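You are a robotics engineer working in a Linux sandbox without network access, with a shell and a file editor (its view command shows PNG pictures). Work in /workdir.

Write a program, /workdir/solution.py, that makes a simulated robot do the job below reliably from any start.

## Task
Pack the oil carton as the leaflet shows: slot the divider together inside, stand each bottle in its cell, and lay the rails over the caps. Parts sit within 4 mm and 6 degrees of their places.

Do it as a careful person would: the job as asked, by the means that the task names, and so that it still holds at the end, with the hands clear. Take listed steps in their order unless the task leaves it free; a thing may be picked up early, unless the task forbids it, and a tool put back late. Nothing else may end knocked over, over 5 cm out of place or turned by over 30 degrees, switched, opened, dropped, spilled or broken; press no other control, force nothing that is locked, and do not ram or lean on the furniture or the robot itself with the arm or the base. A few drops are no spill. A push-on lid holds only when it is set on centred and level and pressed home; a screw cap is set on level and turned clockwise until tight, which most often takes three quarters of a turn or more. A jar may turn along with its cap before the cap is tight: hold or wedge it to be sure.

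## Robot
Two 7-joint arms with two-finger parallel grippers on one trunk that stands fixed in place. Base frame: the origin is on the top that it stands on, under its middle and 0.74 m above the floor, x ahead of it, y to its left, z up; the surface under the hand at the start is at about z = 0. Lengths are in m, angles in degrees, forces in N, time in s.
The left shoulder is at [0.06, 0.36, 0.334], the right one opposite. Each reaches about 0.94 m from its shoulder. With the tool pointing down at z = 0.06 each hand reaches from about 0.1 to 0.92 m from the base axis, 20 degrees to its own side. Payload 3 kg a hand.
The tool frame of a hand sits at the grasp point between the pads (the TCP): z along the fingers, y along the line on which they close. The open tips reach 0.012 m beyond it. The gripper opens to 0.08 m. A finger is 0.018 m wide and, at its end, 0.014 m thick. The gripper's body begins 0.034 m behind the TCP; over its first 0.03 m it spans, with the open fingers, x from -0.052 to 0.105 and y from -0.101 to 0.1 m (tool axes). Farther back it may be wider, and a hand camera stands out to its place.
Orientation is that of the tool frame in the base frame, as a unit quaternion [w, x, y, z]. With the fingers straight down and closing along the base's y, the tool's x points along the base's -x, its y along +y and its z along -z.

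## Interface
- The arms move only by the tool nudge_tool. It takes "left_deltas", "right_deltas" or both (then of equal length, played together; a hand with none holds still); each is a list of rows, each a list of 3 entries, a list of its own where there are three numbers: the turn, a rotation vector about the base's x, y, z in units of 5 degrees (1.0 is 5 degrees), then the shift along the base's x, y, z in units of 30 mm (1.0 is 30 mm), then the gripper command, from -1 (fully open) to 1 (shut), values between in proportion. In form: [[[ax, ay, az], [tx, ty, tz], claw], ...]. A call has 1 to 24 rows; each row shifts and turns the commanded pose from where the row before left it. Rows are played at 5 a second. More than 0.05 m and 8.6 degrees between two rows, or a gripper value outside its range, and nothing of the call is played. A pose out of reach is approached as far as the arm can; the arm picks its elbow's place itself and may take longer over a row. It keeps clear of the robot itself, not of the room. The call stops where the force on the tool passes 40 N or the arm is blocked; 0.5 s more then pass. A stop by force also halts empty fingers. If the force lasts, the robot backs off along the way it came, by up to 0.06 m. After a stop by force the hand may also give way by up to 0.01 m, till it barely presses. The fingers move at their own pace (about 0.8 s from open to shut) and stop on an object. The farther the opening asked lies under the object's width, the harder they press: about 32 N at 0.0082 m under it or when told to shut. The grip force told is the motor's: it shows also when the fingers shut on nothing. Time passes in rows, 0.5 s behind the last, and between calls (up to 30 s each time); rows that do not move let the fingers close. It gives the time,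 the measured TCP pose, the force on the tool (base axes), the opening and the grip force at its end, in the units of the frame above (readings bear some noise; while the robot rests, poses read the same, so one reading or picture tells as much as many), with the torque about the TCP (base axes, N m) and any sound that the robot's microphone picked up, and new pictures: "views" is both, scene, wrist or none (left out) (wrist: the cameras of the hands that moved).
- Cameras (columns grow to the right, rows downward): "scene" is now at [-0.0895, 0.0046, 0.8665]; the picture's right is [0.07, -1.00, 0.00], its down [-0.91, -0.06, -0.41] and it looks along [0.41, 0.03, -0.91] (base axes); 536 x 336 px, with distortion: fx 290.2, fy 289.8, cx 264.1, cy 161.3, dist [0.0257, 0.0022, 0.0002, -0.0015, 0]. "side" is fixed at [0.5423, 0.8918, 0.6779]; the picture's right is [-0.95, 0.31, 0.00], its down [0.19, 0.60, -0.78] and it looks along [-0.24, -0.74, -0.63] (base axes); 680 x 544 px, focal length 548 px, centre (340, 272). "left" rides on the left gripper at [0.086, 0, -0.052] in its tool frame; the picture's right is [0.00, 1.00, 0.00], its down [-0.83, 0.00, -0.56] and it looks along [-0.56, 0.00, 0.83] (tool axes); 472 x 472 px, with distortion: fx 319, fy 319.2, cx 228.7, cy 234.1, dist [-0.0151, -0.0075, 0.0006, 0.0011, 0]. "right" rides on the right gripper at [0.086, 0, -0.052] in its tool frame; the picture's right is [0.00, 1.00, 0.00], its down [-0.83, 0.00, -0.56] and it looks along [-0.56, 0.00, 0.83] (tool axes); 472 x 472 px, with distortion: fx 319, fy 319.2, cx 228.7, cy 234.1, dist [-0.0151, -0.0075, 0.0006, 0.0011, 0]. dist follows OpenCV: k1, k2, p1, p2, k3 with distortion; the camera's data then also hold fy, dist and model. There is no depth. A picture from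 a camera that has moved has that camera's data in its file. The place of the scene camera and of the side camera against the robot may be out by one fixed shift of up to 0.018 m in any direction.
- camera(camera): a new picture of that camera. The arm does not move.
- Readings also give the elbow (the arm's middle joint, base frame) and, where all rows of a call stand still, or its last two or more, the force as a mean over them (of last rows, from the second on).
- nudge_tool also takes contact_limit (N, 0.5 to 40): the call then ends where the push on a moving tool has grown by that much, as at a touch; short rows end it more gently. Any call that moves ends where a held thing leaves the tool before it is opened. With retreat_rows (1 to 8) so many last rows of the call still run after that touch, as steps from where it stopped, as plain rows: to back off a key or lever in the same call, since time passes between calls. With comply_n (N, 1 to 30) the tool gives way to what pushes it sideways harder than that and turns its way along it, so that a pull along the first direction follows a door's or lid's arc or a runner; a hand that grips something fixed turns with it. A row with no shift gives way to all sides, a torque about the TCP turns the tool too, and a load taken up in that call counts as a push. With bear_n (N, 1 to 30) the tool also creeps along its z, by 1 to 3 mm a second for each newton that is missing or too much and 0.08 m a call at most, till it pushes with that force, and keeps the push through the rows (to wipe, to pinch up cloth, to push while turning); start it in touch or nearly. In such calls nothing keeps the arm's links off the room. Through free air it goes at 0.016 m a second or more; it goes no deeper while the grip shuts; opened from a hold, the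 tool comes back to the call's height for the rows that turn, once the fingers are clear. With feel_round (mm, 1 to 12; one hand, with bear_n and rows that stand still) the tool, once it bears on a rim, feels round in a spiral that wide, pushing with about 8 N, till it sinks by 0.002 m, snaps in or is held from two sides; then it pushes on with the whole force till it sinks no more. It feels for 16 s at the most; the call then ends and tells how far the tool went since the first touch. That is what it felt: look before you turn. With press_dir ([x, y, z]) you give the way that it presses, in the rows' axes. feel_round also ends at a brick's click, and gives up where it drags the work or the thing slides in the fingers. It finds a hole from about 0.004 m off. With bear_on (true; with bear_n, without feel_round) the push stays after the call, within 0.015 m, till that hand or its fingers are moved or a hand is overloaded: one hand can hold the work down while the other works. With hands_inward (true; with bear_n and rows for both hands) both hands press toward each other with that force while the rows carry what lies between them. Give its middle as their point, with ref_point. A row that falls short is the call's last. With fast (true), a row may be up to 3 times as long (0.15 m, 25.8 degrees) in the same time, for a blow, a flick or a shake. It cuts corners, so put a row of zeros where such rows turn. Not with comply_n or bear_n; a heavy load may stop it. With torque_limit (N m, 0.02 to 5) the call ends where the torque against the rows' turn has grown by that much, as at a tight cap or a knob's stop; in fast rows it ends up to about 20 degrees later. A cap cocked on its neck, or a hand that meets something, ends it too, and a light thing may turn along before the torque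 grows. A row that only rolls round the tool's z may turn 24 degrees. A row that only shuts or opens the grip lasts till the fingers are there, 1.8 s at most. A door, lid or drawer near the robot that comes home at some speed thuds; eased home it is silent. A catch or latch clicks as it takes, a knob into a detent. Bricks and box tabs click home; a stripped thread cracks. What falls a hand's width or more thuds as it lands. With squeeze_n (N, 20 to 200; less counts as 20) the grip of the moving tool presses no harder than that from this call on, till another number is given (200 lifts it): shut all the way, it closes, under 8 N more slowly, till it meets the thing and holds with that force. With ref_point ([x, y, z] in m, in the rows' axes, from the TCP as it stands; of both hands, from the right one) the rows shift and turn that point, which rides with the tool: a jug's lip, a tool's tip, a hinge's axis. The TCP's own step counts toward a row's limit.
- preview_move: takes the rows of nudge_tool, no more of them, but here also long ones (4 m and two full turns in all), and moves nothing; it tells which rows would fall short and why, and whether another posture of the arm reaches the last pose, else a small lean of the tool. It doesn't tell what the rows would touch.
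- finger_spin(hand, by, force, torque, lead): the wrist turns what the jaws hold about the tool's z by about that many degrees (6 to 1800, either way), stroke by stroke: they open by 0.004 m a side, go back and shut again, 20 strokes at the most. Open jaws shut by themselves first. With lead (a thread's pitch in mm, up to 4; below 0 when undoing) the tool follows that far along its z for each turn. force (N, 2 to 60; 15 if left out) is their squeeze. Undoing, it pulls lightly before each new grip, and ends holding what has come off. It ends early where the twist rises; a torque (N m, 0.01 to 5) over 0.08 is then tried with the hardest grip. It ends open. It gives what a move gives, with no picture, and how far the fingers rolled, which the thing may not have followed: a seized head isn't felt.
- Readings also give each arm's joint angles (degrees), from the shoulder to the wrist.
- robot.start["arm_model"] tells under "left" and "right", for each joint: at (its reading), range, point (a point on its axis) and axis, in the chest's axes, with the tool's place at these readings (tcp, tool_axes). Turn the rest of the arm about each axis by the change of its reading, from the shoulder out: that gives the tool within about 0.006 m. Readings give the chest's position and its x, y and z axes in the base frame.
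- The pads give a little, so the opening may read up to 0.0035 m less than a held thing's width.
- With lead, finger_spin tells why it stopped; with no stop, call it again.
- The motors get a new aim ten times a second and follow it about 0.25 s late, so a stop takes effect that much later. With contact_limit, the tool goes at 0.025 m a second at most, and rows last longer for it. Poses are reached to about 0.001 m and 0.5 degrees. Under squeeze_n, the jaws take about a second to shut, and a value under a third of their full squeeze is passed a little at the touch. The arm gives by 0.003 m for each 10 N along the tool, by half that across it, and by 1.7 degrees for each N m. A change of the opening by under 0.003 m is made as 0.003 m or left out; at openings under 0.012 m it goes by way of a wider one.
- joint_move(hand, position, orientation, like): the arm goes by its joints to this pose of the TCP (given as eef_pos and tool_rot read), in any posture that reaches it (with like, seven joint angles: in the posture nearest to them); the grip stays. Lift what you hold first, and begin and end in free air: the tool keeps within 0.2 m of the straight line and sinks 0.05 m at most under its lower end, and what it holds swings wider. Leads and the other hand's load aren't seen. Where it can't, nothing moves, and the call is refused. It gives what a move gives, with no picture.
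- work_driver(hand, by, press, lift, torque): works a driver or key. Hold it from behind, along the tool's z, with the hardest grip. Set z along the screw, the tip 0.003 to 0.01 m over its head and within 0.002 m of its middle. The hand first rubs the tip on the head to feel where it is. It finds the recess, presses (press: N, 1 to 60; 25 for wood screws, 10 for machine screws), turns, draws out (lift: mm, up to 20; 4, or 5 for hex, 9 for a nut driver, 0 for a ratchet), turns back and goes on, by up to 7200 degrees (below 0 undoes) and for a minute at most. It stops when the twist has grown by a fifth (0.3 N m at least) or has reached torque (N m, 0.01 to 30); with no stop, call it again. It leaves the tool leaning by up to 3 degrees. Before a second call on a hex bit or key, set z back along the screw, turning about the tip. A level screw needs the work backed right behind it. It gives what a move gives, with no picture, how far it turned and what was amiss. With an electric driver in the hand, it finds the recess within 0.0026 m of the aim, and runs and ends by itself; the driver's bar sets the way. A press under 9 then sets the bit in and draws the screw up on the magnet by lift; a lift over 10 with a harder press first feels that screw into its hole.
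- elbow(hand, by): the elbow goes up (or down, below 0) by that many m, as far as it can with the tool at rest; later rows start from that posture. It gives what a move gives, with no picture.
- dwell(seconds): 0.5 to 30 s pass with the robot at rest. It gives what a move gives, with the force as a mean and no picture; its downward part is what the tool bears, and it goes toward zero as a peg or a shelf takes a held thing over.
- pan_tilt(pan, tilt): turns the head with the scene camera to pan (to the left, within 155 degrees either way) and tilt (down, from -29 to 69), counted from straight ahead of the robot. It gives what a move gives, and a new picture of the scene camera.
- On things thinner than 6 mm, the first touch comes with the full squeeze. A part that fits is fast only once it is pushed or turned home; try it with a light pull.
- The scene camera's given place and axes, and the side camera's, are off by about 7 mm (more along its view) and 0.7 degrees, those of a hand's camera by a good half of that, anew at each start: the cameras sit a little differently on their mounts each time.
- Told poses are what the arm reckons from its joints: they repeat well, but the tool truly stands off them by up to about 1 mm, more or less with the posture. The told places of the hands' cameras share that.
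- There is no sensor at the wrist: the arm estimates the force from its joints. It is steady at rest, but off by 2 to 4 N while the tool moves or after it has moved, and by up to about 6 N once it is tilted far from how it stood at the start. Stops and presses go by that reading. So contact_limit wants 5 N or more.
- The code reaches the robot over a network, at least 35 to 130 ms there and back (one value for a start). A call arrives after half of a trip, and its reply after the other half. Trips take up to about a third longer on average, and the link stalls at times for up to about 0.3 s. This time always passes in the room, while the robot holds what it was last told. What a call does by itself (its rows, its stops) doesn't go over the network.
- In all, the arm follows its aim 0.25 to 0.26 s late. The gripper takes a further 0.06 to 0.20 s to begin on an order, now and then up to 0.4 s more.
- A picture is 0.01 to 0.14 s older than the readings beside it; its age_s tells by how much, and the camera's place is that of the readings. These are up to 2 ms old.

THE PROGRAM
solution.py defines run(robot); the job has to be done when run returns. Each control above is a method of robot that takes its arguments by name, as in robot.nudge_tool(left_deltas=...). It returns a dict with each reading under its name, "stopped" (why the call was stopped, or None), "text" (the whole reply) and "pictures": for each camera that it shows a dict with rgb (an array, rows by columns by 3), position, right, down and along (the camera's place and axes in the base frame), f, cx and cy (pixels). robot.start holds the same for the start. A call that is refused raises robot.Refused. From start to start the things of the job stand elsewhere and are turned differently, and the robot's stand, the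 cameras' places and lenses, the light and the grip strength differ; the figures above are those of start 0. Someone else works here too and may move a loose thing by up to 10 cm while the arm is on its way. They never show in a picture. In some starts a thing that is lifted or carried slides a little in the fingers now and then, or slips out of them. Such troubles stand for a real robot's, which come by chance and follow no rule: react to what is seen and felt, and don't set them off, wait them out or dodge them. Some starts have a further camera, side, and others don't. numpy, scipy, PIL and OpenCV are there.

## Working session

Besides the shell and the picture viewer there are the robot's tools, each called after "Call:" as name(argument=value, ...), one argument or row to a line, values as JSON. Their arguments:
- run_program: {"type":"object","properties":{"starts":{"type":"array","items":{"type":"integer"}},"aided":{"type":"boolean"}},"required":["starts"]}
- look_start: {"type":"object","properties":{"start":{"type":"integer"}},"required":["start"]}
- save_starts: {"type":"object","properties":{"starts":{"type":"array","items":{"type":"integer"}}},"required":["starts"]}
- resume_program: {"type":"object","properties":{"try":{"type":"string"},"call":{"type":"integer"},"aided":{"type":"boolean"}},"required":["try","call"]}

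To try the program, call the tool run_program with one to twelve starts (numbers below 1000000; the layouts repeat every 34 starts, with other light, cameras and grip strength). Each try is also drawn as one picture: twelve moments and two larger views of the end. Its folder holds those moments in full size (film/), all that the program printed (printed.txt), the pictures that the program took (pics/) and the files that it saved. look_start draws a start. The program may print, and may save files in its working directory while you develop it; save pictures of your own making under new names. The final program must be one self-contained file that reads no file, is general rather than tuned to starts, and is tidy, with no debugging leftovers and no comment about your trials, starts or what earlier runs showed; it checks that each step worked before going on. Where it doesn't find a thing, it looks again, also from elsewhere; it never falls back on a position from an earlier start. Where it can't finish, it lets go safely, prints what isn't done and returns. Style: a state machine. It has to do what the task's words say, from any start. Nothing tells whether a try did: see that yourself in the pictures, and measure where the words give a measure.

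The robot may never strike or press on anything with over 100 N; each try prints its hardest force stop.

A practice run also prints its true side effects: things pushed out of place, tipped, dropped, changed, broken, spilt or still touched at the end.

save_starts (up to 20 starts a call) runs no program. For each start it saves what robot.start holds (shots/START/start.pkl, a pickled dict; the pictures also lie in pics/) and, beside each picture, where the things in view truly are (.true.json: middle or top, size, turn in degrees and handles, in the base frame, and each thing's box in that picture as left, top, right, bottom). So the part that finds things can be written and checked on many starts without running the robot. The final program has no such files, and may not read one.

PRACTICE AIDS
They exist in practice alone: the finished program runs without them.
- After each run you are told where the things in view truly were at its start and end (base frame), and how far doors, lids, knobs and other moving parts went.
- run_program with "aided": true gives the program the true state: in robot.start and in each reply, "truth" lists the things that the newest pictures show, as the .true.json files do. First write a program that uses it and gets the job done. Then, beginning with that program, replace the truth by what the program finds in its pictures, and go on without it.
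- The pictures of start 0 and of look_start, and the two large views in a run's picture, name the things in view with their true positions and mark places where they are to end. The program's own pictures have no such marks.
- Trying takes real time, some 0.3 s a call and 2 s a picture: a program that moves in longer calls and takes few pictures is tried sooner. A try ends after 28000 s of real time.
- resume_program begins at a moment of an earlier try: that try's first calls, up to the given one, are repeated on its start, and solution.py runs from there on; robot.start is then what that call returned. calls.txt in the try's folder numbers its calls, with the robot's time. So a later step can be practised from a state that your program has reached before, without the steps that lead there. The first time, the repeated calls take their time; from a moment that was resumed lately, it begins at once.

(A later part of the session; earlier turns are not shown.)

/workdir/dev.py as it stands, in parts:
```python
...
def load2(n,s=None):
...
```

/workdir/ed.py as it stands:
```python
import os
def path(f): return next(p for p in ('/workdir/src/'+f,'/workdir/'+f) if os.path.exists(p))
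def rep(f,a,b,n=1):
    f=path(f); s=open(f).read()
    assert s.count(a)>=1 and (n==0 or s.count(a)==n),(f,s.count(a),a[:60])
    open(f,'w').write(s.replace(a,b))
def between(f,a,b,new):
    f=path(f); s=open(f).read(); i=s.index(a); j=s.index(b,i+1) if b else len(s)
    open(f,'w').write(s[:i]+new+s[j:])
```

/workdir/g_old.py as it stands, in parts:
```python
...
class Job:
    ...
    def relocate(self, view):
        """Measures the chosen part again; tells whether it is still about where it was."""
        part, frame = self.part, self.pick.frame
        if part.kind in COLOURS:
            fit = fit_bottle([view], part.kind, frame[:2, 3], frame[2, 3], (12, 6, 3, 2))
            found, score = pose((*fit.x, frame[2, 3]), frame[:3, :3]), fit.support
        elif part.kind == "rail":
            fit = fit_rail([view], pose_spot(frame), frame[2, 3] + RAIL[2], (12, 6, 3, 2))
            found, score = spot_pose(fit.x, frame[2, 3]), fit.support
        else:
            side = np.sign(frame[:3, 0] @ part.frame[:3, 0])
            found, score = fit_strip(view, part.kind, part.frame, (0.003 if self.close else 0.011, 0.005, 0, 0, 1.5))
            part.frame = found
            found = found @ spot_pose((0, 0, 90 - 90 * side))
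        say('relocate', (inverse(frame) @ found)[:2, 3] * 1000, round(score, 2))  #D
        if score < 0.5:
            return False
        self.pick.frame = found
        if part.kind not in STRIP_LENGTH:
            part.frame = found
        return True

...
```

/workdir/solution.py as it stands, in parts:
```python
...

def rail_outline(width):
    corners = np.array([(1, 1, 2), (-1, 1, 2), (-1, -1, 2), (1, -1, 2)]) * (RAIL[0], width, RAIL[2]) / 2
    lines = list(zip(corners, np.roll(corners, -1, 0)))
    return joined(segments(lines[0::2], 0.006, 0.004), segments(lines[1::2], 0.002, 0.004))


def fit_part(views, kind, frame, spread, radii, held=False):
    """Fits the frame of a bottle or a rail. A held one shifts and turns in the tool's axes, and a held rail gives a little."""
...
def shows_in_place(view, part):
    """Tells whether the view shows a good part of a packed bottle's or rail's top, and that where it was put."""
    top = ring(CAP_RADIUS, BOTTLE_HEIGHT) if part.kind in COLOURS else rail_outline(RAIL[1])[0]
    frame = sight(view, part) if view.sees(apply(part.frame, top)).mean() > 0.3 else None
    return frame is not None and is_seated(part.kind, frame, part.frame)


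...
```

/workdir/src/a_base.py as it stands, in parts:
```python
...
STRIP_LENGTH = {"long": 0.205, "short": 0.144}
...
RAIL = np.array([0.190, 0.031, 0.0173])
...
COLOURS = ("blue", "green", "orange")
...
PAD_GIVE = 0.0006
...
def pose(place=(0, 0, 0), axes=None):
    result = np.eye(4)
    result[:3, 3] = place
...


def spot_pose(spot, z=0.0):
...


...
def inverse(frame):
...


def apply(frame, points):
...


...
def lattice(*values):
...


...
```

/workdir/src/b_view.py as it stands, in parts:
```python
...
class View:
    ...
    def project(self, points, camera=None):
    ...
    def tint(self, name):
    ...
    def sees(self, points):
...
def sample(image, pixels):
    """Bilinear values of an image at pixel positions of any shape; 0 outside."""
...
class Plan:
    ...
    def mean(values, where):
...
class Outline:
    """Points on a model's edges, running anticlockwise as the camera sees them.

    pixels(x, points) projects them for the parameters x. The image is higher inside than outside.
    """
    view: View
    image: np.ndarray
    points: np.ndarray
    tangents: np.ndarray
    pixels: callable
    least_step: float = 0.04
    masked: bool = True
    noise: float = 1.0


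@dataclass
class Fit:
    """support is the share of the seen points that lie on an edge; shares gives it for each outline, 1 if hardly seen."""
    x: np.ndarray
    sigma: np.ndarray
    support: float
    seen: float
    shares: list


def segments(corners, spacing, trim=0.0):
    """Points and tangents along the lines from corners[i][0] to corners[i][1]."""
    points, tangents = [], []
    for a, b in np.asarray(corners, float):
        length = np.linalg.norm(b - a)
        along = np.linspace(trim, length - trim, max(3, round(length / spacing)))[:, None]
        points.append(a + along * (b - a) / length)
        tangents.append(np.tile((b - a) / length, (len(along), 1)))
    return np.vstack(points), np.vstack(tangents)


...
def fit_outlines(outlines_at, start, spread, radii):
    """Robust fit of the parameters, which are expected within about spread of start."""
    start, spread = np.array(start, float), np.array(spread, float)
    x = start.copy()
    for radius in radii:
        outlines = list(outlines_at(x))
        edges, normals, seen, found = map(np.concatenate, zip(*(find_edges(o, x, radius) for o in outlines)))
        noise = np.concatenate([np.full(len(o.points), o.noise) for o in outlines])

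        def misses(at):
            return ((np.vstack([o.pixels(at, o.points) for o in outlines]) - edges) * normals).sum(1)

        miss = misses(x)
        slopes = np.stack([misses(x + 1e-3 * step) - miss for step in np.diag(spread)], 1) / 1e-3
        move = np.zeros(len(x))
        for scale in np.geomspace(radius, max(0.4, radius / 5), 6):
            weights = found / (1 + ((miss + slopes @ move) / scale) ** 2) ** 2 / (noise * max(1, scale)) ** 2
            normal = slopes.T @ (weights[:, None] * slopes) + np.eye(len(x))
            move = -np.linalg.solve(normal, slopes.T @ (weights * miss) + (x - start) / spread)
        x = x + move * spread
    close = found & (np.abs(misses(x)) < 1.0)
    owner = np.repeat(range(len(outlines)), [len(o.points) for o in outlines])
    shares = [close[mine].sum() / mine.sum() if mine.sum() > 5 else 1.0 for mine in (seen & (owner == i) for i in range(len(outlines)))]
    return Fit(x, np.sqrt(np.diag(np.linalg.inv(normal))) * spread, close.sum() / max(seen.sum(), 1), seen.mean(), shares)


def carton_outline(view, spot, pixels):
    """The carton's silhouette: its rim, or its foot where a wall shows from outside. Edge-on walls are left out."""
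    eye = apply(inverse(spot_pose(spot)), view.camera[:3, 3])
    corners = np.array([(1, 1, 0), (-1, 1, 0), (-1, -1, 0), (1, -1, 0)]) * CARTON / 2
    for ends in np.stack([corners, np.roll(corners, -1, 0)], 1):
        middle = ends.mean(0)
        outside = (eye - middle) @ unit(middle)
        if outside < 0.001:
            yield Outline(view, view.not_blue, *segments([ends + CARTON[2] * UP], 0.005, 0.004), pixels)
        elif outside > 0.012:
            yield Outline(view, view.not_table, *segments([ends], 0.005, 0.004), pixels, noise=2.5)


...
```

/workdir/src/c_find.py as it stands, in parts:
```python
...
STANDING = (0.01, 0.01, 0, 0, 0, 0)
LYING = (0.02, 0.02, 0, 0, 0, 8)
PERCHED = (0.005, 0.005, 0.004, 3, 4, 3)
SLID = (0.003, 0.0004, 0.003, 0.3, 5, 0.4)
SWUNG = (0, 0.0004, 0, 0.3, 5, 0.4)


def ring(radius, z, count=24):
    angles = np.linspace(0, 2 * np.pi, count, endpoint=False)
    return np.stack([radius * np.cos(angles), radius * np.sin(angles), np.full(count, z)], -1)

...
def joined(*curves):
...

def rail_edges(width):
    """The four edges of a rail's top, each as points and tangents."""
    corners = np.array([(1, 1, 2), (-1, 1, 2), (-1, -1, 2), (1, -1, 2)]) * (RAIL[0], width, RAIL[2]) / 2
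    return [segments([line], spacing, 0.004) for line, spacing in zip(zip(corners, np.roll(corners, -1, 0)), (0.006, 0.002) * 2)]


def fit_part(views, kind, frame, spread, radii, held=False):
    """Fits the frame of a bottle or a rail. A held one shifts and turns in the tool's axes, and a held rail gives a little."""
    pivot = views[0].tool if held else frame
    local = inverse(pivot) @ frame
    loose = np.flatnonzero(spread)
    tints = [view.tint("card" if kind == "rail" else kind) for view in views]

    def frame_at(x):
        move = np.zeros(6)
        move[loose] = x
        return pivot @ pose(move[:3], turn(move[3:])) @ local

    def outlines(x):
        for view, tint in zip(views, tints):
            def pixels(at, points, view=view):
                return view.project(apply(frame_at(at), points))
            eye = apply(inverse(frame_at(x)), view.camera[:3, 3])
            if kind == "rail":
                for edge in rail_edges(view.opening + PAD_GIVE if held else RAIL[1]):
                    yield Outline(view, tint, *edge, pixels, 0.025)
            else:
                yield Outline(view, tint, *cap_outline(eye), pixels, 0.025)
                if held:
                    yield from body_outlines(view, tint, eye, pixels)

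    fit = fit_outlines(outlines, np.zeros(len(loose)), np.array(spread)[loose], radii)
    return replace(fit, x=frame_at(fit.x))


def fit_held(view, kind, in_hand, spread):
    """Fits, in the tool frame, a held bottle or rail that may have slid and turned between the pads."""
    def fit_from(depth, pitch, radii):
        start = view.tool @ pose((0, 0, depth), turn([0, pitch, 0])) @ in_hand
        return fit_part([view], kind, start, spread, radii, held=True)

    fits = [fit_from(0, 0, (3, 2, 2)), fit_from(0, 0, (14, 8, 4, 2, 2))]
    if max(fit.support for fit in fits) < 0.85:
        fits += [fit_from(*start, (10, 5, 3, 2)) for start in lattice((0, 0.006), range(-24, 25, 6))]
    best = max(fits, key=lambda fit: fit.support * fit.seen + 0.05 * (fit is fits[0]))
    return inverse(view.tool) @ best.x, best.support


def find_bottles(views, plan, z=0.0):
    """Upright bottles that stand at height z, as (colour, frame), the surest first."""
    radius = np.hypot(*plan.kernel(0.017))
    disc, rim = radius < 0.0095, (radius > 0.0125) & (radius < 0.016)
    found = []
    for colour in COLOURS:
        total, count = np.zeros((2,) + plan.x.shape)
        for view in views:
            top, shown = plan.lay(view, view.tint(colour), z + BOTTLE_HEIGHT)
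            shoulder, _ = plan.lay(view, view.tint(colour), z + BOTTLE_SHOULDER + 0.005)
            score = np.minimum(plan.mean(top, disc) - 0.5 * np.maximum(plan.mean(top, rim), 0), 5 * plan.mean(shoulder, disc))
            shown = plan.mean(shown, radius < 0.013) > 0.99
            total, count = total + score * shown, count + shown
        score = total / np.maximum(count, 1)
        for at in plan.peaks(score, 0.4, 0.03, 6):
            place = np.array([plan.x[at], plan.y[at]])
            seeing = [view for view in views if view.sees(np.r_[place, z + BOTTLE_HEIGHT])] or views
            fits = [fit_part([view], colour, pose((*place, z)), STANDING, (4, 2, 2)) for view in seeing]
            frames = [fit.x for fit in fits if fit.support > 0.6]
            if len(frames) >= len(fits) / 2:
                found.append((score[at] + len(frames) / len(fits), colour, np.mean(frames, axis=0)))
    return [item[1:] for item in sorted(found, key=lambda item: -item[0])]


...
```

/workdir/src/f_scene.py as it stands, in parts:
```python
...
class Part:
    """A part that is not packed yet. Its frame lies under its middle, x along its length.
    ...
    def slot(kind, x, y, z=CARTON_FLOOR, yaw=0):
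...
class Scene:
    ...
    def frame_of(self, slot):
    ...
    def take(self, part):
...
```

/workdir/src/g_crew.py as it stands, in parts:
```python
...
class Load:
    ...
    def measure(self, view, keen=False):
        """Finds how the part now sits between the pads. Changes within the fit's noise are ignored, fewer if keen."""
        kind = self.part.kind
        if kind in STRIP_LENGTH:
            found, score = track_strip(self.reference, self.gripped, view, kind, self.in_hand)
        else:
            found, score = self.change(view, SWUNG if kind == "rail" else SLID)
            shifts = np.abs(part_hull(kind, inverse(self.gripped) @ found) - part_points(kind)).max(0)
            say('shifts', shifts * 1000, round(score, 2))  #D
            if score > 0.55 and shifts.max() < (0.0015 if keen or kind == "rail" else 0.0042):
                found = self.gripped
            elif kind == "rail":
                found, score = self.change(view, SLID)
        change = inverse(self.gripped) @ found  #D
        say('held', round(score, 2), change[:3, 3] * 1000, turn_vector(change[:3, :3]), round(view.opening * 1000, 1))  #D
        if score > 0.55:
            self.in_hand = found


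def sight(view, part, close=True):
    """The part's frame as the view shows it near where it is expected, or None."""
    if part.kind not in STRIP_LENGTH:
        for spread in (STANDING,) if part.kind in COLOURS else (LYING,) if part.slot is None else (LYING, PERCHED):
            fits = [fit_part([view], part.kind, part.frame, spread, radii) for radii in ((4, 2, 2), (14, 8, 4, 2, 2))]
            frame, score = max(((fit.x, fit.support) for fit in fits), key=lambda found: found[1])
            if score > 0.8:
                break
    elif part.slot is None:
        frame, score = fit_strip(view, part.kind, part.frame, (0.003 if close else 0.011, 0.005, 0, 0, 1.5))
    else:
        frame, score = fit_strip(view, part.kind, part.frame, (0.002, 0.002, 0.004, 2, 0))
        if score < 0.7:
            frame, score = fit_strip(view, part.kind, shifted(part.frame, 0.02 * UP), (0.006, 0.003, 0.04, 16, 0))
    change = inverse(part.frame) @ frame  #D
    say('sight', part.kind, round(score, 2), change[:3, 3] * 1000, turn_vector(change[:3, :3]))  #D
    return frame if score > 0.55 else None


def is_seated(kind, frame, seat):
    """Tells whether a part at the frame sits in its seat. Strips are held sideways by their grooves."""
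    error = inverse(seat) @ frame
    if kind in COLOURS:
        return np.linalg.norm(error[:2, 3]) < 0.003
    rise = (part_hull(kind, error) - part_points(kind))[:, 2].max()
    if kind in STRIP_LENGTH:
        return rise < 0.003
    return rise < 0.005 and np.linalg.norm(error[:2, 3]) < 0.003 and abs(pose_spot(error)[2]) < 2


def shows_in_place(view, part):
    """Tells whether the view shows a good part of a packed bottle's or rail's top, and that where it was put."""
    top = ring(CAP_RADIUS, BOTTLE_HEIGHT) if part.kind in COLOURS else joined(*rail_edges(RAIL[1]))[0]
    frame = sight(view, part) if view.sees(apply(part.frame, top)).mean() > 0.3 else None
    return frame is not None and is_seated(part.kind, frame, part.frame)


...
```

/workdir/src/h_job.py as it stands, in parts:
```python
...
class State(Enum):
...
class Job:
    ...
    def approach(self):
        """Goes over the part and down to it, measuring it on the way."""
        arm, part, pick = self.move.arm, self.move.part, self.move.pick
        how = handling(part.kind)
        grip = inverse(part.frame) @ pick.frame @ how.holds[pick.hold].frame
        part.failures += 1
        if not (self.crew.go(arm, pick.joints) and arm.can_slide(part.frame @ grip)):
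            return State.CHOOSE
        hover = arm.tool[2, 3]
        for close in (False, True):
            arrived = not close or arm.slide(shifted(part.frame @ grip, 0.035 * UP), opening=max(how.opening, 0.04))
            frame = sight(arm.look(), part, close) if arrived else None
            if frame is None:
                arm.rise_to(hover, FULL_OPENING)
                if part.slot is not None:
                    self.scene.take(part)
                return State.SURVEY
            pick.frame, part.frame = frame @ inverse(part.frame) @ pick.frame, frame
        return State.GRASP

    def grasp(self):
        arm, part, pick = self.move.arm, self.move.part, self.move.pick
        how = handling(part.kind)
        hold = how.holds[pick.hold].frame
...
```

```bash
cd /workdir && cat > p.py <<'E'
from ed import *
rep('b_view.py','''    noise: float = 1.0
''','''    noise: float = 1.0
    tolerance: float = 1.0
''')
between('b_view.py','''class Fit:''','''def segments''','''class Fit:
    """support is the share of the seen points that lie on an edge, seen the share of all points that show."""
    x: np.ndarray
    sigma: np.ndarray
    support: float
    seen: float


''')
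between('b_view.py','''    close = found &''','''def carton_outline''','''    close = found & (np.abs(misses(x)) < np.concatenate([np.full(len(o.points), o.tolerance) for o in outlines]))
    return Fit(x, np.sqrt(np.diag(np.linalg.inv(normal))) * spread, close.sum() / max(seen.sum(), 1), seen.mean())


''')
between('c_find.py','def rail_edges','def fit_part','''def rail_outline(width):
    corners = np.array([(1, 1, 2), (-1, 1, 2), (-1, -1, 2), (1, -1, 2)]) * (RAIL[0], width, RAIL[2]) / 2
    lines = list(zip(corners, np.roll(corners, -1, 0)))
    return joined(segments(lines[0::2], 0.006, 0.004), segments(lines[1::2], 0.002, 0.004))


''')
rep('c_find.py','''                for edge in rail_edges(view.opening + PAD_GIVE if held else RAIL[1]):
                    yield Outline(view, tint, *edge, pixels, 0.025)
''','''                yield Outline(view, tint, *rail_outline(view.opening + PAD_GIVE if held else RAIL[1]), pixels, 0.025, tolerance=2.3)
''')
rep('g_crew.py','joined(*rail_edges(RAIL[1]))[0]','rail_outline(RAIL[1])[0]')
rep('c_find.py','def fit_held(','''def fit_bottle(view, colour, frame):
    """Frame and score of a bottle that stands near the given frame."""
    fit = max((fit_part([view], colour, frame, STANDING, radii) for radii in (NEAR, FAR)), key=lambda fit: fit.support)
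    return fit.x, fit.support


def fit_rail(view, frame, spread):
    """Frame and score of a rail that lies near the given frame or some way off along it. Its whole top must show card."""
    top, card = lattice(np.linspace(-0.093, 0.093, 32), (-0.008, 0.008), (RAIL[2],)), view.tint("card")

    def scored(along, radii):
        fit = fit_part([view], "rail", frame @ pose((along, 0, 0)), spread, radii)
        points = apply(fit.x, top)
        tints = sample(card, view.project(points))[view.sees(points)]
        bare = np.mean(np.abs(tints - np.median(tints)) > 0.5 * np.median(tints)) if len(tints) > 12 else 1
        return fit.x, fit.support - 3 * bare - 0.1 * (along != 0)

    found = [scored(0, NEAR), scored(0, FAR)]
    if max(score for _, score in found) < 0.9:
        found += [scored(side * along, FAR) for along in np.arange(0.008, 0.09, 0.008) for side in (-1, 1)]
    return max(found, key=lambda item: item[1])


def fit_held(''')
rep('c_find.py','''SWUNG = (0, 0.0004, 0, 0.3, 5, 0.4)
''','''SWUNG = (0, 0.0004, 0, 0.3, 5, 0.4)

# How far, in pixels, edges are sought in the rounds of a fit.
NEAR = (4, 2, 2)
FAR = (14, 8, 4, 2, 2)
''')
rep('c_find.py','fit_from(0, 0, (14, 8, 4, 2, 2))','fit_from(0, 0, FAR)')
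rep('c_find.py','STANDING, (4, 2, 2))','STANDING, NEAR)')
between('g_crew.py','''    if part.kind not in STRIP_LENGTH:
        for spread''','''    elif part.slot is None:
        frame, score = fit_strip''','''    if part.kind in COLOURS:
        frame, score = fit_bottle(view, part.kind, part.frame)
    elif part.kind == "rail":
        frame, score = fit_rail(view, part.frame, LYING)
        if score < 0.75 and part.slot is not None:
            frame, score = max((frame, score + 0.1), fit_rail(view, part.frame, PERCHED), key=lambda item: item[1])
''')
# a part that is found seated after all; bottles that dropped into the carton
rep('h_job.py','''            pick.frame, part.frame = frame @ inverse(part.frame) @ pick.frame, frame
''','''            pick.frame, part.frame = frame @ inverse(part.frame) @ pick.frame, frame
            if not close and part.slot is not None and is_seated(part.kind, frame, self.scene.frame_of(part.slot)):
                self.scene.take(part)
                part.slot.filled = True
                return State.CHOOSE
''')
rep('g_crew.py','''    """Tells whether a part at the frame sits in its seat. Strips are held sideways by their grooves."""
    error = inverse(seat) @ frame
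''','''    """Tells whether a part at the frame sits in its seat, either way round. Strips are held sideways by their grooves."""
    error = inverse(seat) @ frame
    if error[0, 0] < 0:
        error = error @ spot_pose((0, 0, 180))
''')
rep('g_crew.py','''    if kind in STRIP_LENGTH:
        return rise < 0.003
''','''    if kind in STRIP_LENGTH:
        return rise < 0.003 and np.linalg.norm(error[:2, 3]) < 0.004
''')
rep('g_crew.py',' Strips are held sideways by their grooves.','')
E
python p.py && cat > t11.py <<'E'
from dev import *
import dev
def say(*a):
    if a[0]=='sight': dev.last=a[2]
dev.say=say
for r in (12,13):
  for run in sorted(glob.glob('runs/%03d_start*'%r)):
    s=int(run.split('start')[1]); V,D=load2(r,s); M=D['views']; o=[]
    for i,m in enumerate(M):
        if m['state']=='VERIFY' and m['kind']=='rail' and M[i-1]['state']=='INSERT' or m['state']=='INSPECT' and m['filled'][-1]:
            sc=Scene(); sc.carton=m['carton']
            for sl in sc.slots[-3:] if m['state']=='INSPECT' else [sc.slots[m['slot']]]:
                seat=sc.frame_of(sl); f=sight(V[i],Part('rail',seat,slot=sl))
                ok=f is not None and is_seated('rail',f,seat)
                o.append(m['state'][0]+'%.2f'%dev.last+('' if ok else ' BAD%s'%(None if f is None else (inverse(seat)@f)[:3,3]*1000)))
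        if m['state']=='APPROACH' and m['kind']=='rail' and M[i+1]['state']=='APPROACH' and M[i+2]['state']=='GRASP' and M[i+3]['in_hand'] is not None:
            f=M[i+2]['tool']@M[i+3]['in_hand']
            for k in (0,1):
                g=sight(V[i+k],Part('rail',f))
                if g is None or dev.last<0.8 or np.abs(g-f)[:3,3].max()>0.002: o.append('AC'[k]+'%.2f%s'%(dev.last,None if g is None else (inverse(f)@g)[:2,3]*1000))
    print(s,' '.join(o))
E
OMP_NUM_THREADS=1 python t11.py
```

```text
103 V0.99 V1.00 V1.00 I1.00 I1.00 I1.00
108 V1.00 V1.00 A0.90[-31.7    0.04] C0.90[-31.71   0.08] V0.85 I1.00 I1.00 I1.00
110 V1.00 V1.00 V1.00 I0.98 I1.00 I1.00
113 V1.00 V1.00
115 V1.00 A0.90[-34.01  -0.1 ] C0.90[-32.74  -0.28] V0.90 BAD[31.61  0.37  0.  ]
116 V0.99 V1.00 V0.93
117 V1.00 V1.00
118 V1.00 V1.00 V1.00 I1.00 I1.00 I1.00
119 V1.00 V1.00 V1.00 I1.00 I1.00 I1.00
120 V1.00 V1.00 V1.00 I1.00 I1.00 I1.00
121 V1.00 V1.00 V1.00 I1.00 I0.99 I1.00
122 V0.86 V1.00 V1.00 I1.00 I1.00 I1.00
123 V1.00 V1.00 V1.00 I1.00 I1.00 I1.00
124 V1.00 V1.00 V1.00 I1.00 I1.00 I1.00
125 
126 V1.00 A0.90[-40.11  -0.8 ] C0.90[-39.48  -0.82] V0.90 BAD[41.    0.45  0.  ] V0.95 I1.00 I0.90 BAD[41.35 -0.03  0.  ] I1.00
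127 V1.00 A0.90[-37.3    0.27] C0.90[-36.82   0.38] V0.90 BAD[37.07 -0.03  0.  ] V1.00 I1.00 I0.90 BAD[37.4  -0.17  0.  ] I1.00
128 
129 V1.00 V1.00 V1.00 I1.00 I1.00 I1.00
130 
131 V1.00 V1.00 V0.99 I1.00 I1.00 I1.00
132 V1.00 V0.96 V1.00 I1.00 I1.00 I1.00
133 V0.95 V1.00 V1.00 I1.00 I1.00 I1.00
134 V0.99 V1.00 V1.00 I1.00 I1.00 I1.00
```

```bash
cd /workdir && wc -l src/*.py && cat src/a_base.py
```

```text
  128 src/a_base.py
  304 src/b_view.py
  390 src/c_find.py
  176 src/d_arm.py
  167 src/e_plan.py
  309 src/f_scene.py
  176 src/g_crew.py
  400 src/h_job.py
 2050 total
"""Packs the oil carton: two long strips, three short strips, twelve bottles, three rails.

Everything is found and measured with the two wrist cameras. Lengths are in metres and
angles in degrees. A "spot" is (x, y, yaw) on the table; a "pose" is a 4 x 4 matrix.
"""
import copy
import itertools
from dataclasses import dataclass, field, replace
from enum import Enum, auto
from functools import cached_property

import cv2
import numpy as np
from scipy.ndimage import gaussian_filter1d
from scipy.sparse.csgraph import dijkstra
from scipy.spatial.transform import Rotation

# ---------------------------------------------------------------- the parts

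CARTON = np.array([0.2126, 0.1516, 0.076])
CARTON_WALL = 0.003
CARTON_FLOOR = 0.006
CELL_PITCH = 0.049
STRIP_LENGTH = {"long": 0.205, "short": 0.144}
STRIP_HEIGHT = 0.062
STRIP_THICKNESS = 0.003
FLUTE_PITCH = {"long": 0.00777, "short": 0.007655}
FLUTE_CREST = np.array([0.0, -0.00075])
FLUTE_STEP = 0.0005
TOP_SLOTS = {"long": (-CELL_PITCH, 0.0, CELL_PITCH), "short": ()}
RACK_ORDER = ("short", "short", "short", "long", "long")
RACK = np.array([0.128, 0.19, 0.02])
RACK_PITCH = 0.035
RACK_TOP = 0.070
RAIL = np.array([0.190, 0.031, 0.0173])
RAIL_WALL = 0.003
BOTTLE_HEIGHT, BOTTLE_RADIUS, BOTTLE_SHOULDER = 0.095, 0.020, 0.059
CAP_HEIGHT, CAP_RADIUS = 0.020, 0.011
LABEL = (0.0185, 0.0427)
COLOURS = ("blue", "green", "orange")
LEAFLET = np.array([0.302, 0.42])
LEAFLET_LEAN, LEAFLET_FOOT = 60.0, 0.0047
NEAREST_WALL = 0.69
TABLE = ((-0.12, -0.86), (0.74, 0.80))

# Weights on white-balanced RGB that make the named surface stand out from the table.
TINTS = {
    "blue": (-1.2, 0.0, 1.2),
    "green": (-1.1, 2.2, -1.1),
    "orange": (0.87, 0.0, -0.87),
    "card": (2.2, 0.0, -2.2),
    "paper": (2.5, 0.0, -2.0),
}

# ---------------------------------------------------------------- the robot

HANDS = ("left", "right")
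FULL_OPENING = 0.08
PAD_GIVE = 0.0006
CAMERA_PLACE = np.array([0.0864, 0.0, -0.052])
CAMERA_PITCH = 34.25
MOUNT_SPREAD = (0.004, 0.004, 0.004, 0.3, 0.3, 0.3)
UP = np.array([0.0, 0.0, 1.0])


# ---------------------------------------------------------------- geometry

def turn(vector):
    """Rotation matrix of a rotation vector in degrees."""
    return Rotation.from_rotvec(vector, degrees=True).as_matrix()


def turn_vector(matrix):
    return Rotation.from_matrix(matrix).as_rotvec(degrees=True)


def pose(place=(0, 0, 0), axes=None):
    result = np.eye(4)
    result[:3, 3] = place
    if axes is not None:
        result[:3, :3] = axes
    return result


def spot_pose(spot, z=0.0):
    c, s = np.cos(np.radians(spot[2])), np.sin(np.radians(spot[2]))
    return np.array([[c, -s, 0, spot[0]], [s, c, 0, spot[1]], [0, 0, 1, z], [0, 0, 0, 1.0]])


def pose_spot(frame):
    return np.array([frame[0, 3], frame[1, 3], np.degrees(np.arctan2(frame[1, 0], frame[0, 0]))])


def tool_pose(place, yaw=0.0, tilt=0.0):
    """Fingers down, camera towards the robot; tilt swings the camera's view towards the vertical."""
    return pose(place, turn([0, 0, yaw]) @ turn([0, tilt, 0]) @ np.diag([-1.0, 1.0, -1.0]))


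def shifted(frame, by):
    return pose(frame[:3, 3] + by, frame[:3, :3])


def inverse(frame):
    return pose(-frame[:3, :3].T @ frame[:3, 3], frame[:3, :3].T)


def apply(frame, points):
    return np.asarray(points) @ frame[:3, :3].T + frame[:3, 3]


def wrap(angle, period=360.0):
    return (angle + period / 2) % period - period / 2


def unit(vectors):
    return vectors / np.maximum(np.linalg.norm(vectors, axis=-1, keepdims=True), 1e-12)


def lattice(*values):
    return np.array(list(itertools.product(*values)), float)


def camera_mount(error):
    """Pose of a wrist camera in its tool frame, given its shift and turn from the drawing."""
    c, s = np.cos(np.radians(CAMERA_PITCH)), np.sin(np.radians(CAMERA_PITCH))
    drawn = np.array([[0, 1, 0], [-c, 0, -s], [-s, 0, c]]).T
    return pose(CAMERA_PLACE + error[:3], turn(error[3:]) @ drawn)
```

```bash
cd /workdir && cat src/h_job.py
```

```text
# ---------------------------------------------------------------- the job

class State(Enum):
    WAKE = auto()
    SURVEY = auto()
    CALIBRATE = auto()
    LOCATE = auto()
    CHOOSE = auto()
    APPROACH = auto()
    GRASP = auto()
    CARRY = auto()
    INSERT = auto()
    PUT_BACK = auto()
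    SET_DOWN = auto()
    VERIFY = auto()
    INSPECT = auto()
    LOST = auto()
    FINISH = auto()
    STOP = auto()


SURVEY_POINTS = ((0.33, 0.55), (0.42, 0.27), (0.25, 0.02))
SURVEY_YAWS = (0, 0, 30, -30, 60, -60, 15, -15)
MOST_TRIES = 12
MOST_ATTEMPTS = 6
TOUCH = 10


class Job:
    def __init__(self, robot):
        self.arms = [Arm(robot, name) for name in HANDS]
        self.scene = Scene()
        self.crew = Crew(self.arms, self.scene)
        self.planner = Planner(self.arms, self.scene)
        self.move = None
        self.overview = []
        self.calibrated = self.overlooked = self.inspected = False
        self.surveys = 0

    def run(self):
        state = State.WAKE
        while state is not State.STOP:
            if any(arm.lost_load() for arm in self.arms):
                state = State.LOST
            say('--', state.name)  #D
            state = getattr(self, state.name.lower())()

    # -------- states that find things

    def wake(self):
        for arm in self.arms:
            x, y, z = arm.tool[:3, 3]
            arm.slide(pose((min(x, max(x - 0.06, 0.5)), y, max(z, 0.4)), arm.tool[:3, :3]), step=0.04, opening=FULL_OPENING)
        return State.SURVEY

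    def survey(self):
        """Takes pictures of the whole table, from other sides each time that it has not led to a packed part."""
        if self.surveys == len(SURVEY_YAWS):
            return State.PUT_BACK if any(arm.load for arm in self.arms) else State.FINISH
        yaws = SURVEY_YAWS[self.surveys] + np.array((0, -15, 15, -30, 30) if self.surveys else (0,))
        self.surveys += 1
        self.overview = []
        for arm in self.arms[::-1]:
            views = [self.crew.look_at(arm, (x, arm.side * y, 0), 0.55, yaws) for x, y in SURVEY_POINTS[::-arm.side]]
            views = [view for view in views if view is not None]
            if views and not self.calibrated:
                middle = min(views, key=lambda view: abs(view.camera[1, 3]))
                arm.eye.white = np.median(middle.raw[100:320].reshape(-1, 3), axis=0)
                calibrate_on_pads(arm.eye, views)
            self.overview += views
        if not self.overview:
            return State.SURVEY
        scene, carton = self.scene, find_carton(self.overview, Plan(*TABLE, 0.005))
        if scene.leaflet is None:
            leaflet = find_leaflet(self.overview)
            say('leaflet', leaflet.x * MM, round(leaflet.support, 2))  #D
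            if leaflet.support < 0.72 - 0.05 * self.surveys:
                return State.SURVEY
            scene.leaflet, scene.wall = leaflet.x, find_wall(self.overview, leaflet.x)
        say('find_carton', None if carton is None else (carton.x * MM, round(carton.support, 2)))  #D
        if carton is None or carton.support < 0.45:
            return State.SURVEY
        scene.move_carton(carton.x)
        return State.LOCATE if self.calibrated else State.CALIBRATE

    def calibrate(self):
        scene = self.scene
        for arm in self.arms[::-1]:
            views = [self.crew.look_at(arm, (*scene.carton[:2], 0.03), 0.3, -arm.side * np.arange(first, first + 61, 20))
                     for first in (110, -20)]
            views = [view for view in views if view is not None]
            views += [view for view in self.overview if view.eye is arm.eye and view.sees(scene.carton_hull()).all()]
            fit = calibrate_on_carton(arm.eye, views, scene.carton) if views else None
            if fit: say('calib', arm.name, len(views), fit.x[:3] * 1000, fit.x[3:6], fit.x[6:9] * MM, round(fit.support, 2))  #D
            if fit is None or fit.support < 0.6:
                return State.SURVEY
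            scene.carton = fit.x[6:9]
        self.calibrated = True
        return State.LOCATE

    def locate(self):
        """Finds the loose parts in the survey's pictures."""
        scene, views = self.scene, self.overview
        known = [scene.carton_hull()] + scene.packed_hulls()
        parts = [Part(colour, frame) for colour, frame in find_bottles(views, Plan(*TABLE, 0.002)) if not scene.in_carton(frame)]
        parts += [Part("rail", frame) for frame in find_rails(views, Plan(*TABLE, 0.003), known)]
        for part, old in itertools.product(parts, scene.loose):
            if part.kind == old.kind and np.linalg.norm(part.frame[:3, 3] - old.frame[:3, 3]) < 0.02:
                part.failures, part.set_aside = old.failures, old.set_aside
        scene.loose = parts + [part for part in scene.loose if part.slot is not None]
        if scene.racked and not self.locate_rack(known + [part_hull(part.kind, part.frame) for part in parts]):
            return State.SURVEY
        scene.loose += [Part(RACK_ORDER[i], rack_frame(scene.rack, i), i) for i in scene.racked]
        say('survey', scene.carton * MM, scene.rack * MM, scene.leaflet, scene.wall, ''.join(sorted(p.kind[0] for p in scene.loose)))  #D
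        keep('scene', scene)  #D
        return State.CARRY if any(arm.load for arm in self.arms) else State.CHOOSE

    def locate_rack(self, known):
        scene = self.scene
        untouched = len(scene.racked) == len(RACK_ORDER)
        spot = find_rack(self.overview, Plan(*TABLE, 0.005), known) if untouched else scene.rack
        for distance, reach, turn_reach in ((0.27, 0.04, 14), (0.36, 0.12, 35)) if spot is not None else ():
            view = self.crew.look_with(self.arms, (*spot[:2], 0.05), distance, range(0, 360, 15))
            if view is not None:
                found, score = fit_rack(view.without(known), spot, scene.racked, reach, turn_reach)
                say('rack', found * MM, score)  #D
                if score > 0.5:
                    scene.rack = found
                    return True
        return False

    def confirm_carton(self, arm, view):
        """Trims the carton's spot by a close view; tells whether that view leaves no doubt of it."""
        scene, view = self.scene, view.without(arm.load_hulls())
        rim = view.without(scene.packed_hulls())
        near = fit_carton([rim], scene.carton, (3, 2, 2), (0.0007, 0.0007, 0.4))
        far = fit_carton([rim], scene.carton, (16, 10, 5, 3, 2))
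        if self.overlooked:
            agrees = near.support > 0.5
        else:
            agrees = near.support > max(0.7, far.support - 0.04) and far.sigma[:2].max() < 0.001
        say('carton', agrees, (near.x - scene.carton) * MM, round(near.support, 2), (far.x - scene.carton) * MM, round(far.support, 2), far.sigma * MM)  #D
        if agrees:
            scene.carton = near.x
        elif self.move.part.kind == "rail":
            agrees = any(shows_in_place(view, part) for part in scene.top_layer())
        return agrees

    def overlook(self, arms):
        """Finds the carton anew from straight above it; gives that view, or None."""
        scene = self.scene
        view = self.crew.look_with(arms, (*scene.carton[:2], CARTON[2]), 0.26, scene.carton[2] + np.arange(0, 360, 30))
        if view is None:
            return None
        known, rough = scene.carton, find_carton([view], Plan.around(scene.carton, 0.3, 0.005))
        for start in [known] + ([rough.x] if rough else []):
            scene.move_carton(start)
            fit = fit_carton([view.without(scene.packed_hulls())], scene.carton, (6, 3, 2, 2))
            say('overlook', (fit.x - known) * MM, round(fit.support, 2), fit.sigma * MM)  #D
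            if fit.support > 0.72 and fit.sigma[:2].max() < 0.001:
                scene.carton = fit.x
            elif not any(shows_in_place(view, part) for part in scene.top_layer()):
                continue
            self.overlooked = True
            return view
        scene.carton = known
        return None

    # -------- states that fetch one part

    def choose(self):
        scene = self.scene
        slot = next((slot for slot in scene.slots if not slot.filled), None)
        if not self.inspected and (slot is None or slot.kind == "rail" and not scene.packed(("rail",))):
            return State.INSPECT
        if slot is None or slot.tries == MOST_TRIES:
            return State.FINISH
        parts = ([part for part in scene.loose if part.slot is slot]
                 or [part for part in scene.loose if part.kind == slot.kind and part.slot is None])
        self.move = self.planner.plan(slot, parts) if parts else None
        if self.move is None:
            say('NO PLAN', slot.kind, len(parts))  #D
            return State.SURVEY
        m = self.move; say('plan', m.part.kind, m.arm.name, round(m.cost, 1), 'hold', m.pick.hold, m.part.frame[:2, 3] * 1000, m.pick.joints.round(), 'slot' if m.slot else m.goal[:2, 3])  #D
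        slot.tries, self.overlooked = slot.tries + 1, False
        return State.APPROACH

    def approach(self):
        """Goes over the part and down to it, measuring it on the way."""
        arm, part, pick = self.move.arm, self.move.part, self.move.pick
        how = handling(part.kind)
        grip = inverse(part.frame) @ pick.frame @ how.holds[pick.hold].frame
        part.failures += 1
        if not (self.crew.go(arm, pick.joints) and arm.can_slide(part.frame @ grip)):
            return State.CHOOSE
        hover = arm.tool[2, 3]
        for close in (False, True):
            arrived = not close or arm.slide(shifted(part.frame @ grip, 0.035 * UP), opening=max(how.opening, 0.04))
            frame = sight(arm.look(), part, close) if arrived else None
            if frame is None:
                arm.rise_to(hover, FULL_OPENING)
                if part.slot is not None:
                    self.scene.take(part)
                return State.SURVEY
            pick.frame, part.frame = frame @ inverse(part.frame) @ pick.frame, frame
            if not close and part.slot is not None and is_seated(part.kind, frame, self.scene.frame_of(part.slot)):
                self.scene.take(part)
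                part.slot.filled = True
                return State.CHOOSE
        return State.GRASP

    def grasp(self):
        arm, part, pick = self.move.arm, self.move.part, self.move.pick
        how = handling(part.kind)
        hold = how.holds[pick.hold].frame
        goal = pick.frame @ hold
        hover = goal[2, 3] + how.hover - pick.frame[2, 3]
        arm.slide(shifted(goal, 0.025 * UP), opening=how.opening)
        if arm.slide(goal, step=0.008, contact_limit=TOUCH):
            arm.grip(0.0, squeeze_n=how.squeeze)
        say('grip', (inverse(goal) @ arm.tool)[:3, 3] * 1000, arm.opening)  #D
        if not how.width[0] < arm.opening < how.width[1]:
            arm.grip(how.opening)
            arm.rise_to(hover)
            arm.grip(FULL_OPENING)
            return State.SURVEY
        view = arm.look()
        x, _, z = (inverse(view.tool) @ pick.frame)[:3, 3]
        in_hand = pose((x, 0, z), hold[:3, :3].T)
        arm.load = Load(part, in_hand, view, in_hand)
        self.scene.take(part)
        arm.rise_to(hover)
        return State.CARRY

    def carry(self):
        """Takes the held part over its goal, by choice with the camera over the carton."""
        move, arm, kind = self.move, self.move.arm, self.move.part.kind
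        how = handling(kind)
        if move.slot is not None:
            move.goal = self.scene.frame_of(move.slot)
        hold = inverse(arm.load.in_hand)
        inward = (*self.scene.carton[:2], 0) - move.goal[:3, 3] if move.slot is not None else np.zeros(3)
        for swings in SWINGS:
            places = options(self.planner.space(arm), kind, move.goal, [hold], how.release, how.drops, swings)
            places.sort(key=lambda place: place.cost + travel(arm.joints, place.joints) - 12 * inward @ place.frame[:3, 0])
            for place in places[:12:1 + len(places) // 8]:
                if self.crew.go(arm, place.joints) and arm.can_slide(shifted(place.frame, place.drop * UP) @ hold):
                    move.place = place
                    return State.SET_DOWN if move.slot is None else State.INSERT
                if arm.lost_load():
                    return State.LOST
        return State.PUT_BACK

    # -------- states that leave one part

    def insert(self):
        move, arm, load, kind = self.move, self.move.arm, self.move.arm.load, self.move.part.kind
        move.attempts += 1
        if move.attempts > MOST_ATTEMPTS:
            return State.PUT_BACK
        view = arm.look()
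        if not self.load_kept_still(view):
            return State.CARRY
        if not self.confirm_carton(arm, view):
            return State.CARRY if self.overlook([arm]) else State.SURVEY
        seat = self.scene.frame_of(move.slot) @ inverse(move.goal) @ move.place.frame
        hold, hover, self.overlooked = inverse(load.in_hand), arm.tool[2, 3], False
        above, *steps = [seat @ frame @ hold for frame in entry(kind, move.attempts)]
        if (arm.slide(above) and (not steps or arm.slide(*steps, step=0.004, contact_limit=TOUCH))
                and not arm.lost_load()):
            self.lower(arm, shifted(seat, move.place.drop * UP))
        if arm.lost_load():
            return State.LOST
        if kind not in COLOURS:
            load.measure(arm.look())
        error = inverse(seat) @ arm.tool @ load.in_hand
        say('at seat', error[:3, 3] * 1000, turn_vector(error[:3, :3]))  #D
        if apply(error, part_points(kind))[:, 2].max() > part_size(kind)[2] + handling(kind).engaged:
            arm.rise_to(hover)
            return State.INSERT
        move.part.frame, move.part.slot = seat, move.slot
        self.release(arm, hover)
        return State.VERIFY

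    def load_kept_still(self, view):
        """Measures the held part; tells whether the arm's planned posture still suits it."""
        load = self.move.arm.load
        planned = load.in_hand
        load.measure(view, keen=self.move.attempts in (2, 4))
        return np.abs(load.in_hand - planned).max() < 0.06

    @staticmethod
    def lower(arm, frame):
        """Lowers the held part to the frame; after a touch it tries once more, a little more firmly."""
        for limit in (TOUCH, 1.5 * TOUCH):
            if arm.slide(frame @ inverse(arm.load.in_hand), step=0.01, contact_limit=limit) or arm.lost_load():
                break
            if (arm.tool @ arm.load.in_hand)[2, 3] - frame[2, 3] > handling(arm.load.part.kind).engaged:
                break

    @staticmethod
    def release(arm, hover):
        how, arm.load = handling(arm.load.part.kind), None
        arm.grip(how.release)
        arm.slide(shifted(arm.tool, 0.035 * UP))
        arm.rise_to(hover, FULL_OPENING)

    def put_back(self):
        """Gives up this grip: the part goes back to where it came from, or to a free place."""
        move, part = self.move, self.move.part
        frames = [] if move.slot is None or part.slot is not None else [part.frame]
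        if part.kind not in STRIP_LENGTH:
            frames += [frame for frame, _ in self.planner.spare_goals(part)]
        frames = [frame for frame in frames if not any(np.allclose(frame, goal) for goal in move.tried)]
        if not frames:
            return State.FINISH
        move.slot, move.goal = None, frames[0]
        move.tried.append(frames[0])
        return State.CARRY

    def set_down(self):
        move, arm, part = self.move, self.move.arm, self.move.part
        hover = arm.tool[2, 3]
        if not self.load_kept_still(arm.look()):
            return State.CARRY
        arm.slide(shifted(move.place.frame, 0.1 * UP) @ inverse(arm.load.in_hand))
        self.lower(arm, shifted(move.place.frame, move.place.drop * UP))
        if arm.lost_load():
            return State.LOST
        if (arm.tool @ arm.load.in_hand)[2, 3] - move.goal[2, 3] > 0.012:
            arm.rise_to(hover)
            return State.PUT_BACK
        self.release(arm, hover)
        part.frame, part.slot, part.failures, part.set_aside = move.place.frame, None, 0, True
        self.scene.leave(part)
        return State.CHOOSE

    # -------- states that check the work

    def check(self, view, part):
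        """Marks the part's slot as filled if the view shows it seated; a badly seated part counts as loose."""
        seat = part.frame
        part.frame = sight(view, part)
        part.slot.filled = part.frame is not None and is_seated(part.kind, part.frame, seat)
        if part.frame is not None and not part.slot.filled:
            say('BADLY SEATED')  #D
            self.scene.loose.append(part)
        return part.slot.filled

    def verify(self):
        arm, part = self.move.arm, self.move.part
        view, in_carton = arm.look(), inverse(spot_pose(self.scene.carton)) @ part.frame
        if not self.confirm_carton(arm, view):
            self.overlook([arm])
        part.frame = spot_pose(self.scene.carton) @ in_carton
        if self.check(view, part):
            self.surveys, self.inspected = 0, False
        return State.CHOOSE if part.frame is not None else State.SURVEY

    def inspect(self):
        """Checks the top layer as a whole: the bottles before the rails go on, and the rails at the end."""
        scene = self.scene
        view = self.overlook(self.arms)
        if view is None:
            return State.SURVEY
        for part in scene.top_layer():
            if view.sees(part_hull(part.kind, part.frame)).mean() > 0.6:
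                self.check(view, part)
        self.inspected = True
        return State.CHOOSE

    def lost(self):
        """The part has left the fingers: the hand goes up, and the part is looked for."""
        arm = self.move.arm
        say('LOST', arm.load.part.kind, arm.tool[:3, 3] * 1000, arm.opening)  #D
        arm.look()  #D
        arm.load = None
        arm.rise_to(0.22)
        arm.grip(FULL_OPENING)
        arm.look()  #D
        return State.SURVEY

    def finish(self):
        for arm in self.arms:
            if arm.load is not None:
                height = apply(arm.tool, arm.load.points())[:, 2].min()
                arm.slide(shifted(arm.tool, -height * UP), step=0.01, contact_limit=TOUCH)
                self.release(arm, 0.25)
        for arm in sorted(self.arms, key=lambda arm: arm.tool[2, 3]):
            self.crew.park(arm)
        missing = [slot.kind for slot in self.scene.slots if not slot.filled]
        print("Not packed: " + ", ".join(missing) if missing else "The carton is packed.")
        return State.STOP


def run(robot):
    return dev_run(robot)  #D
    Job(robot).run()
```

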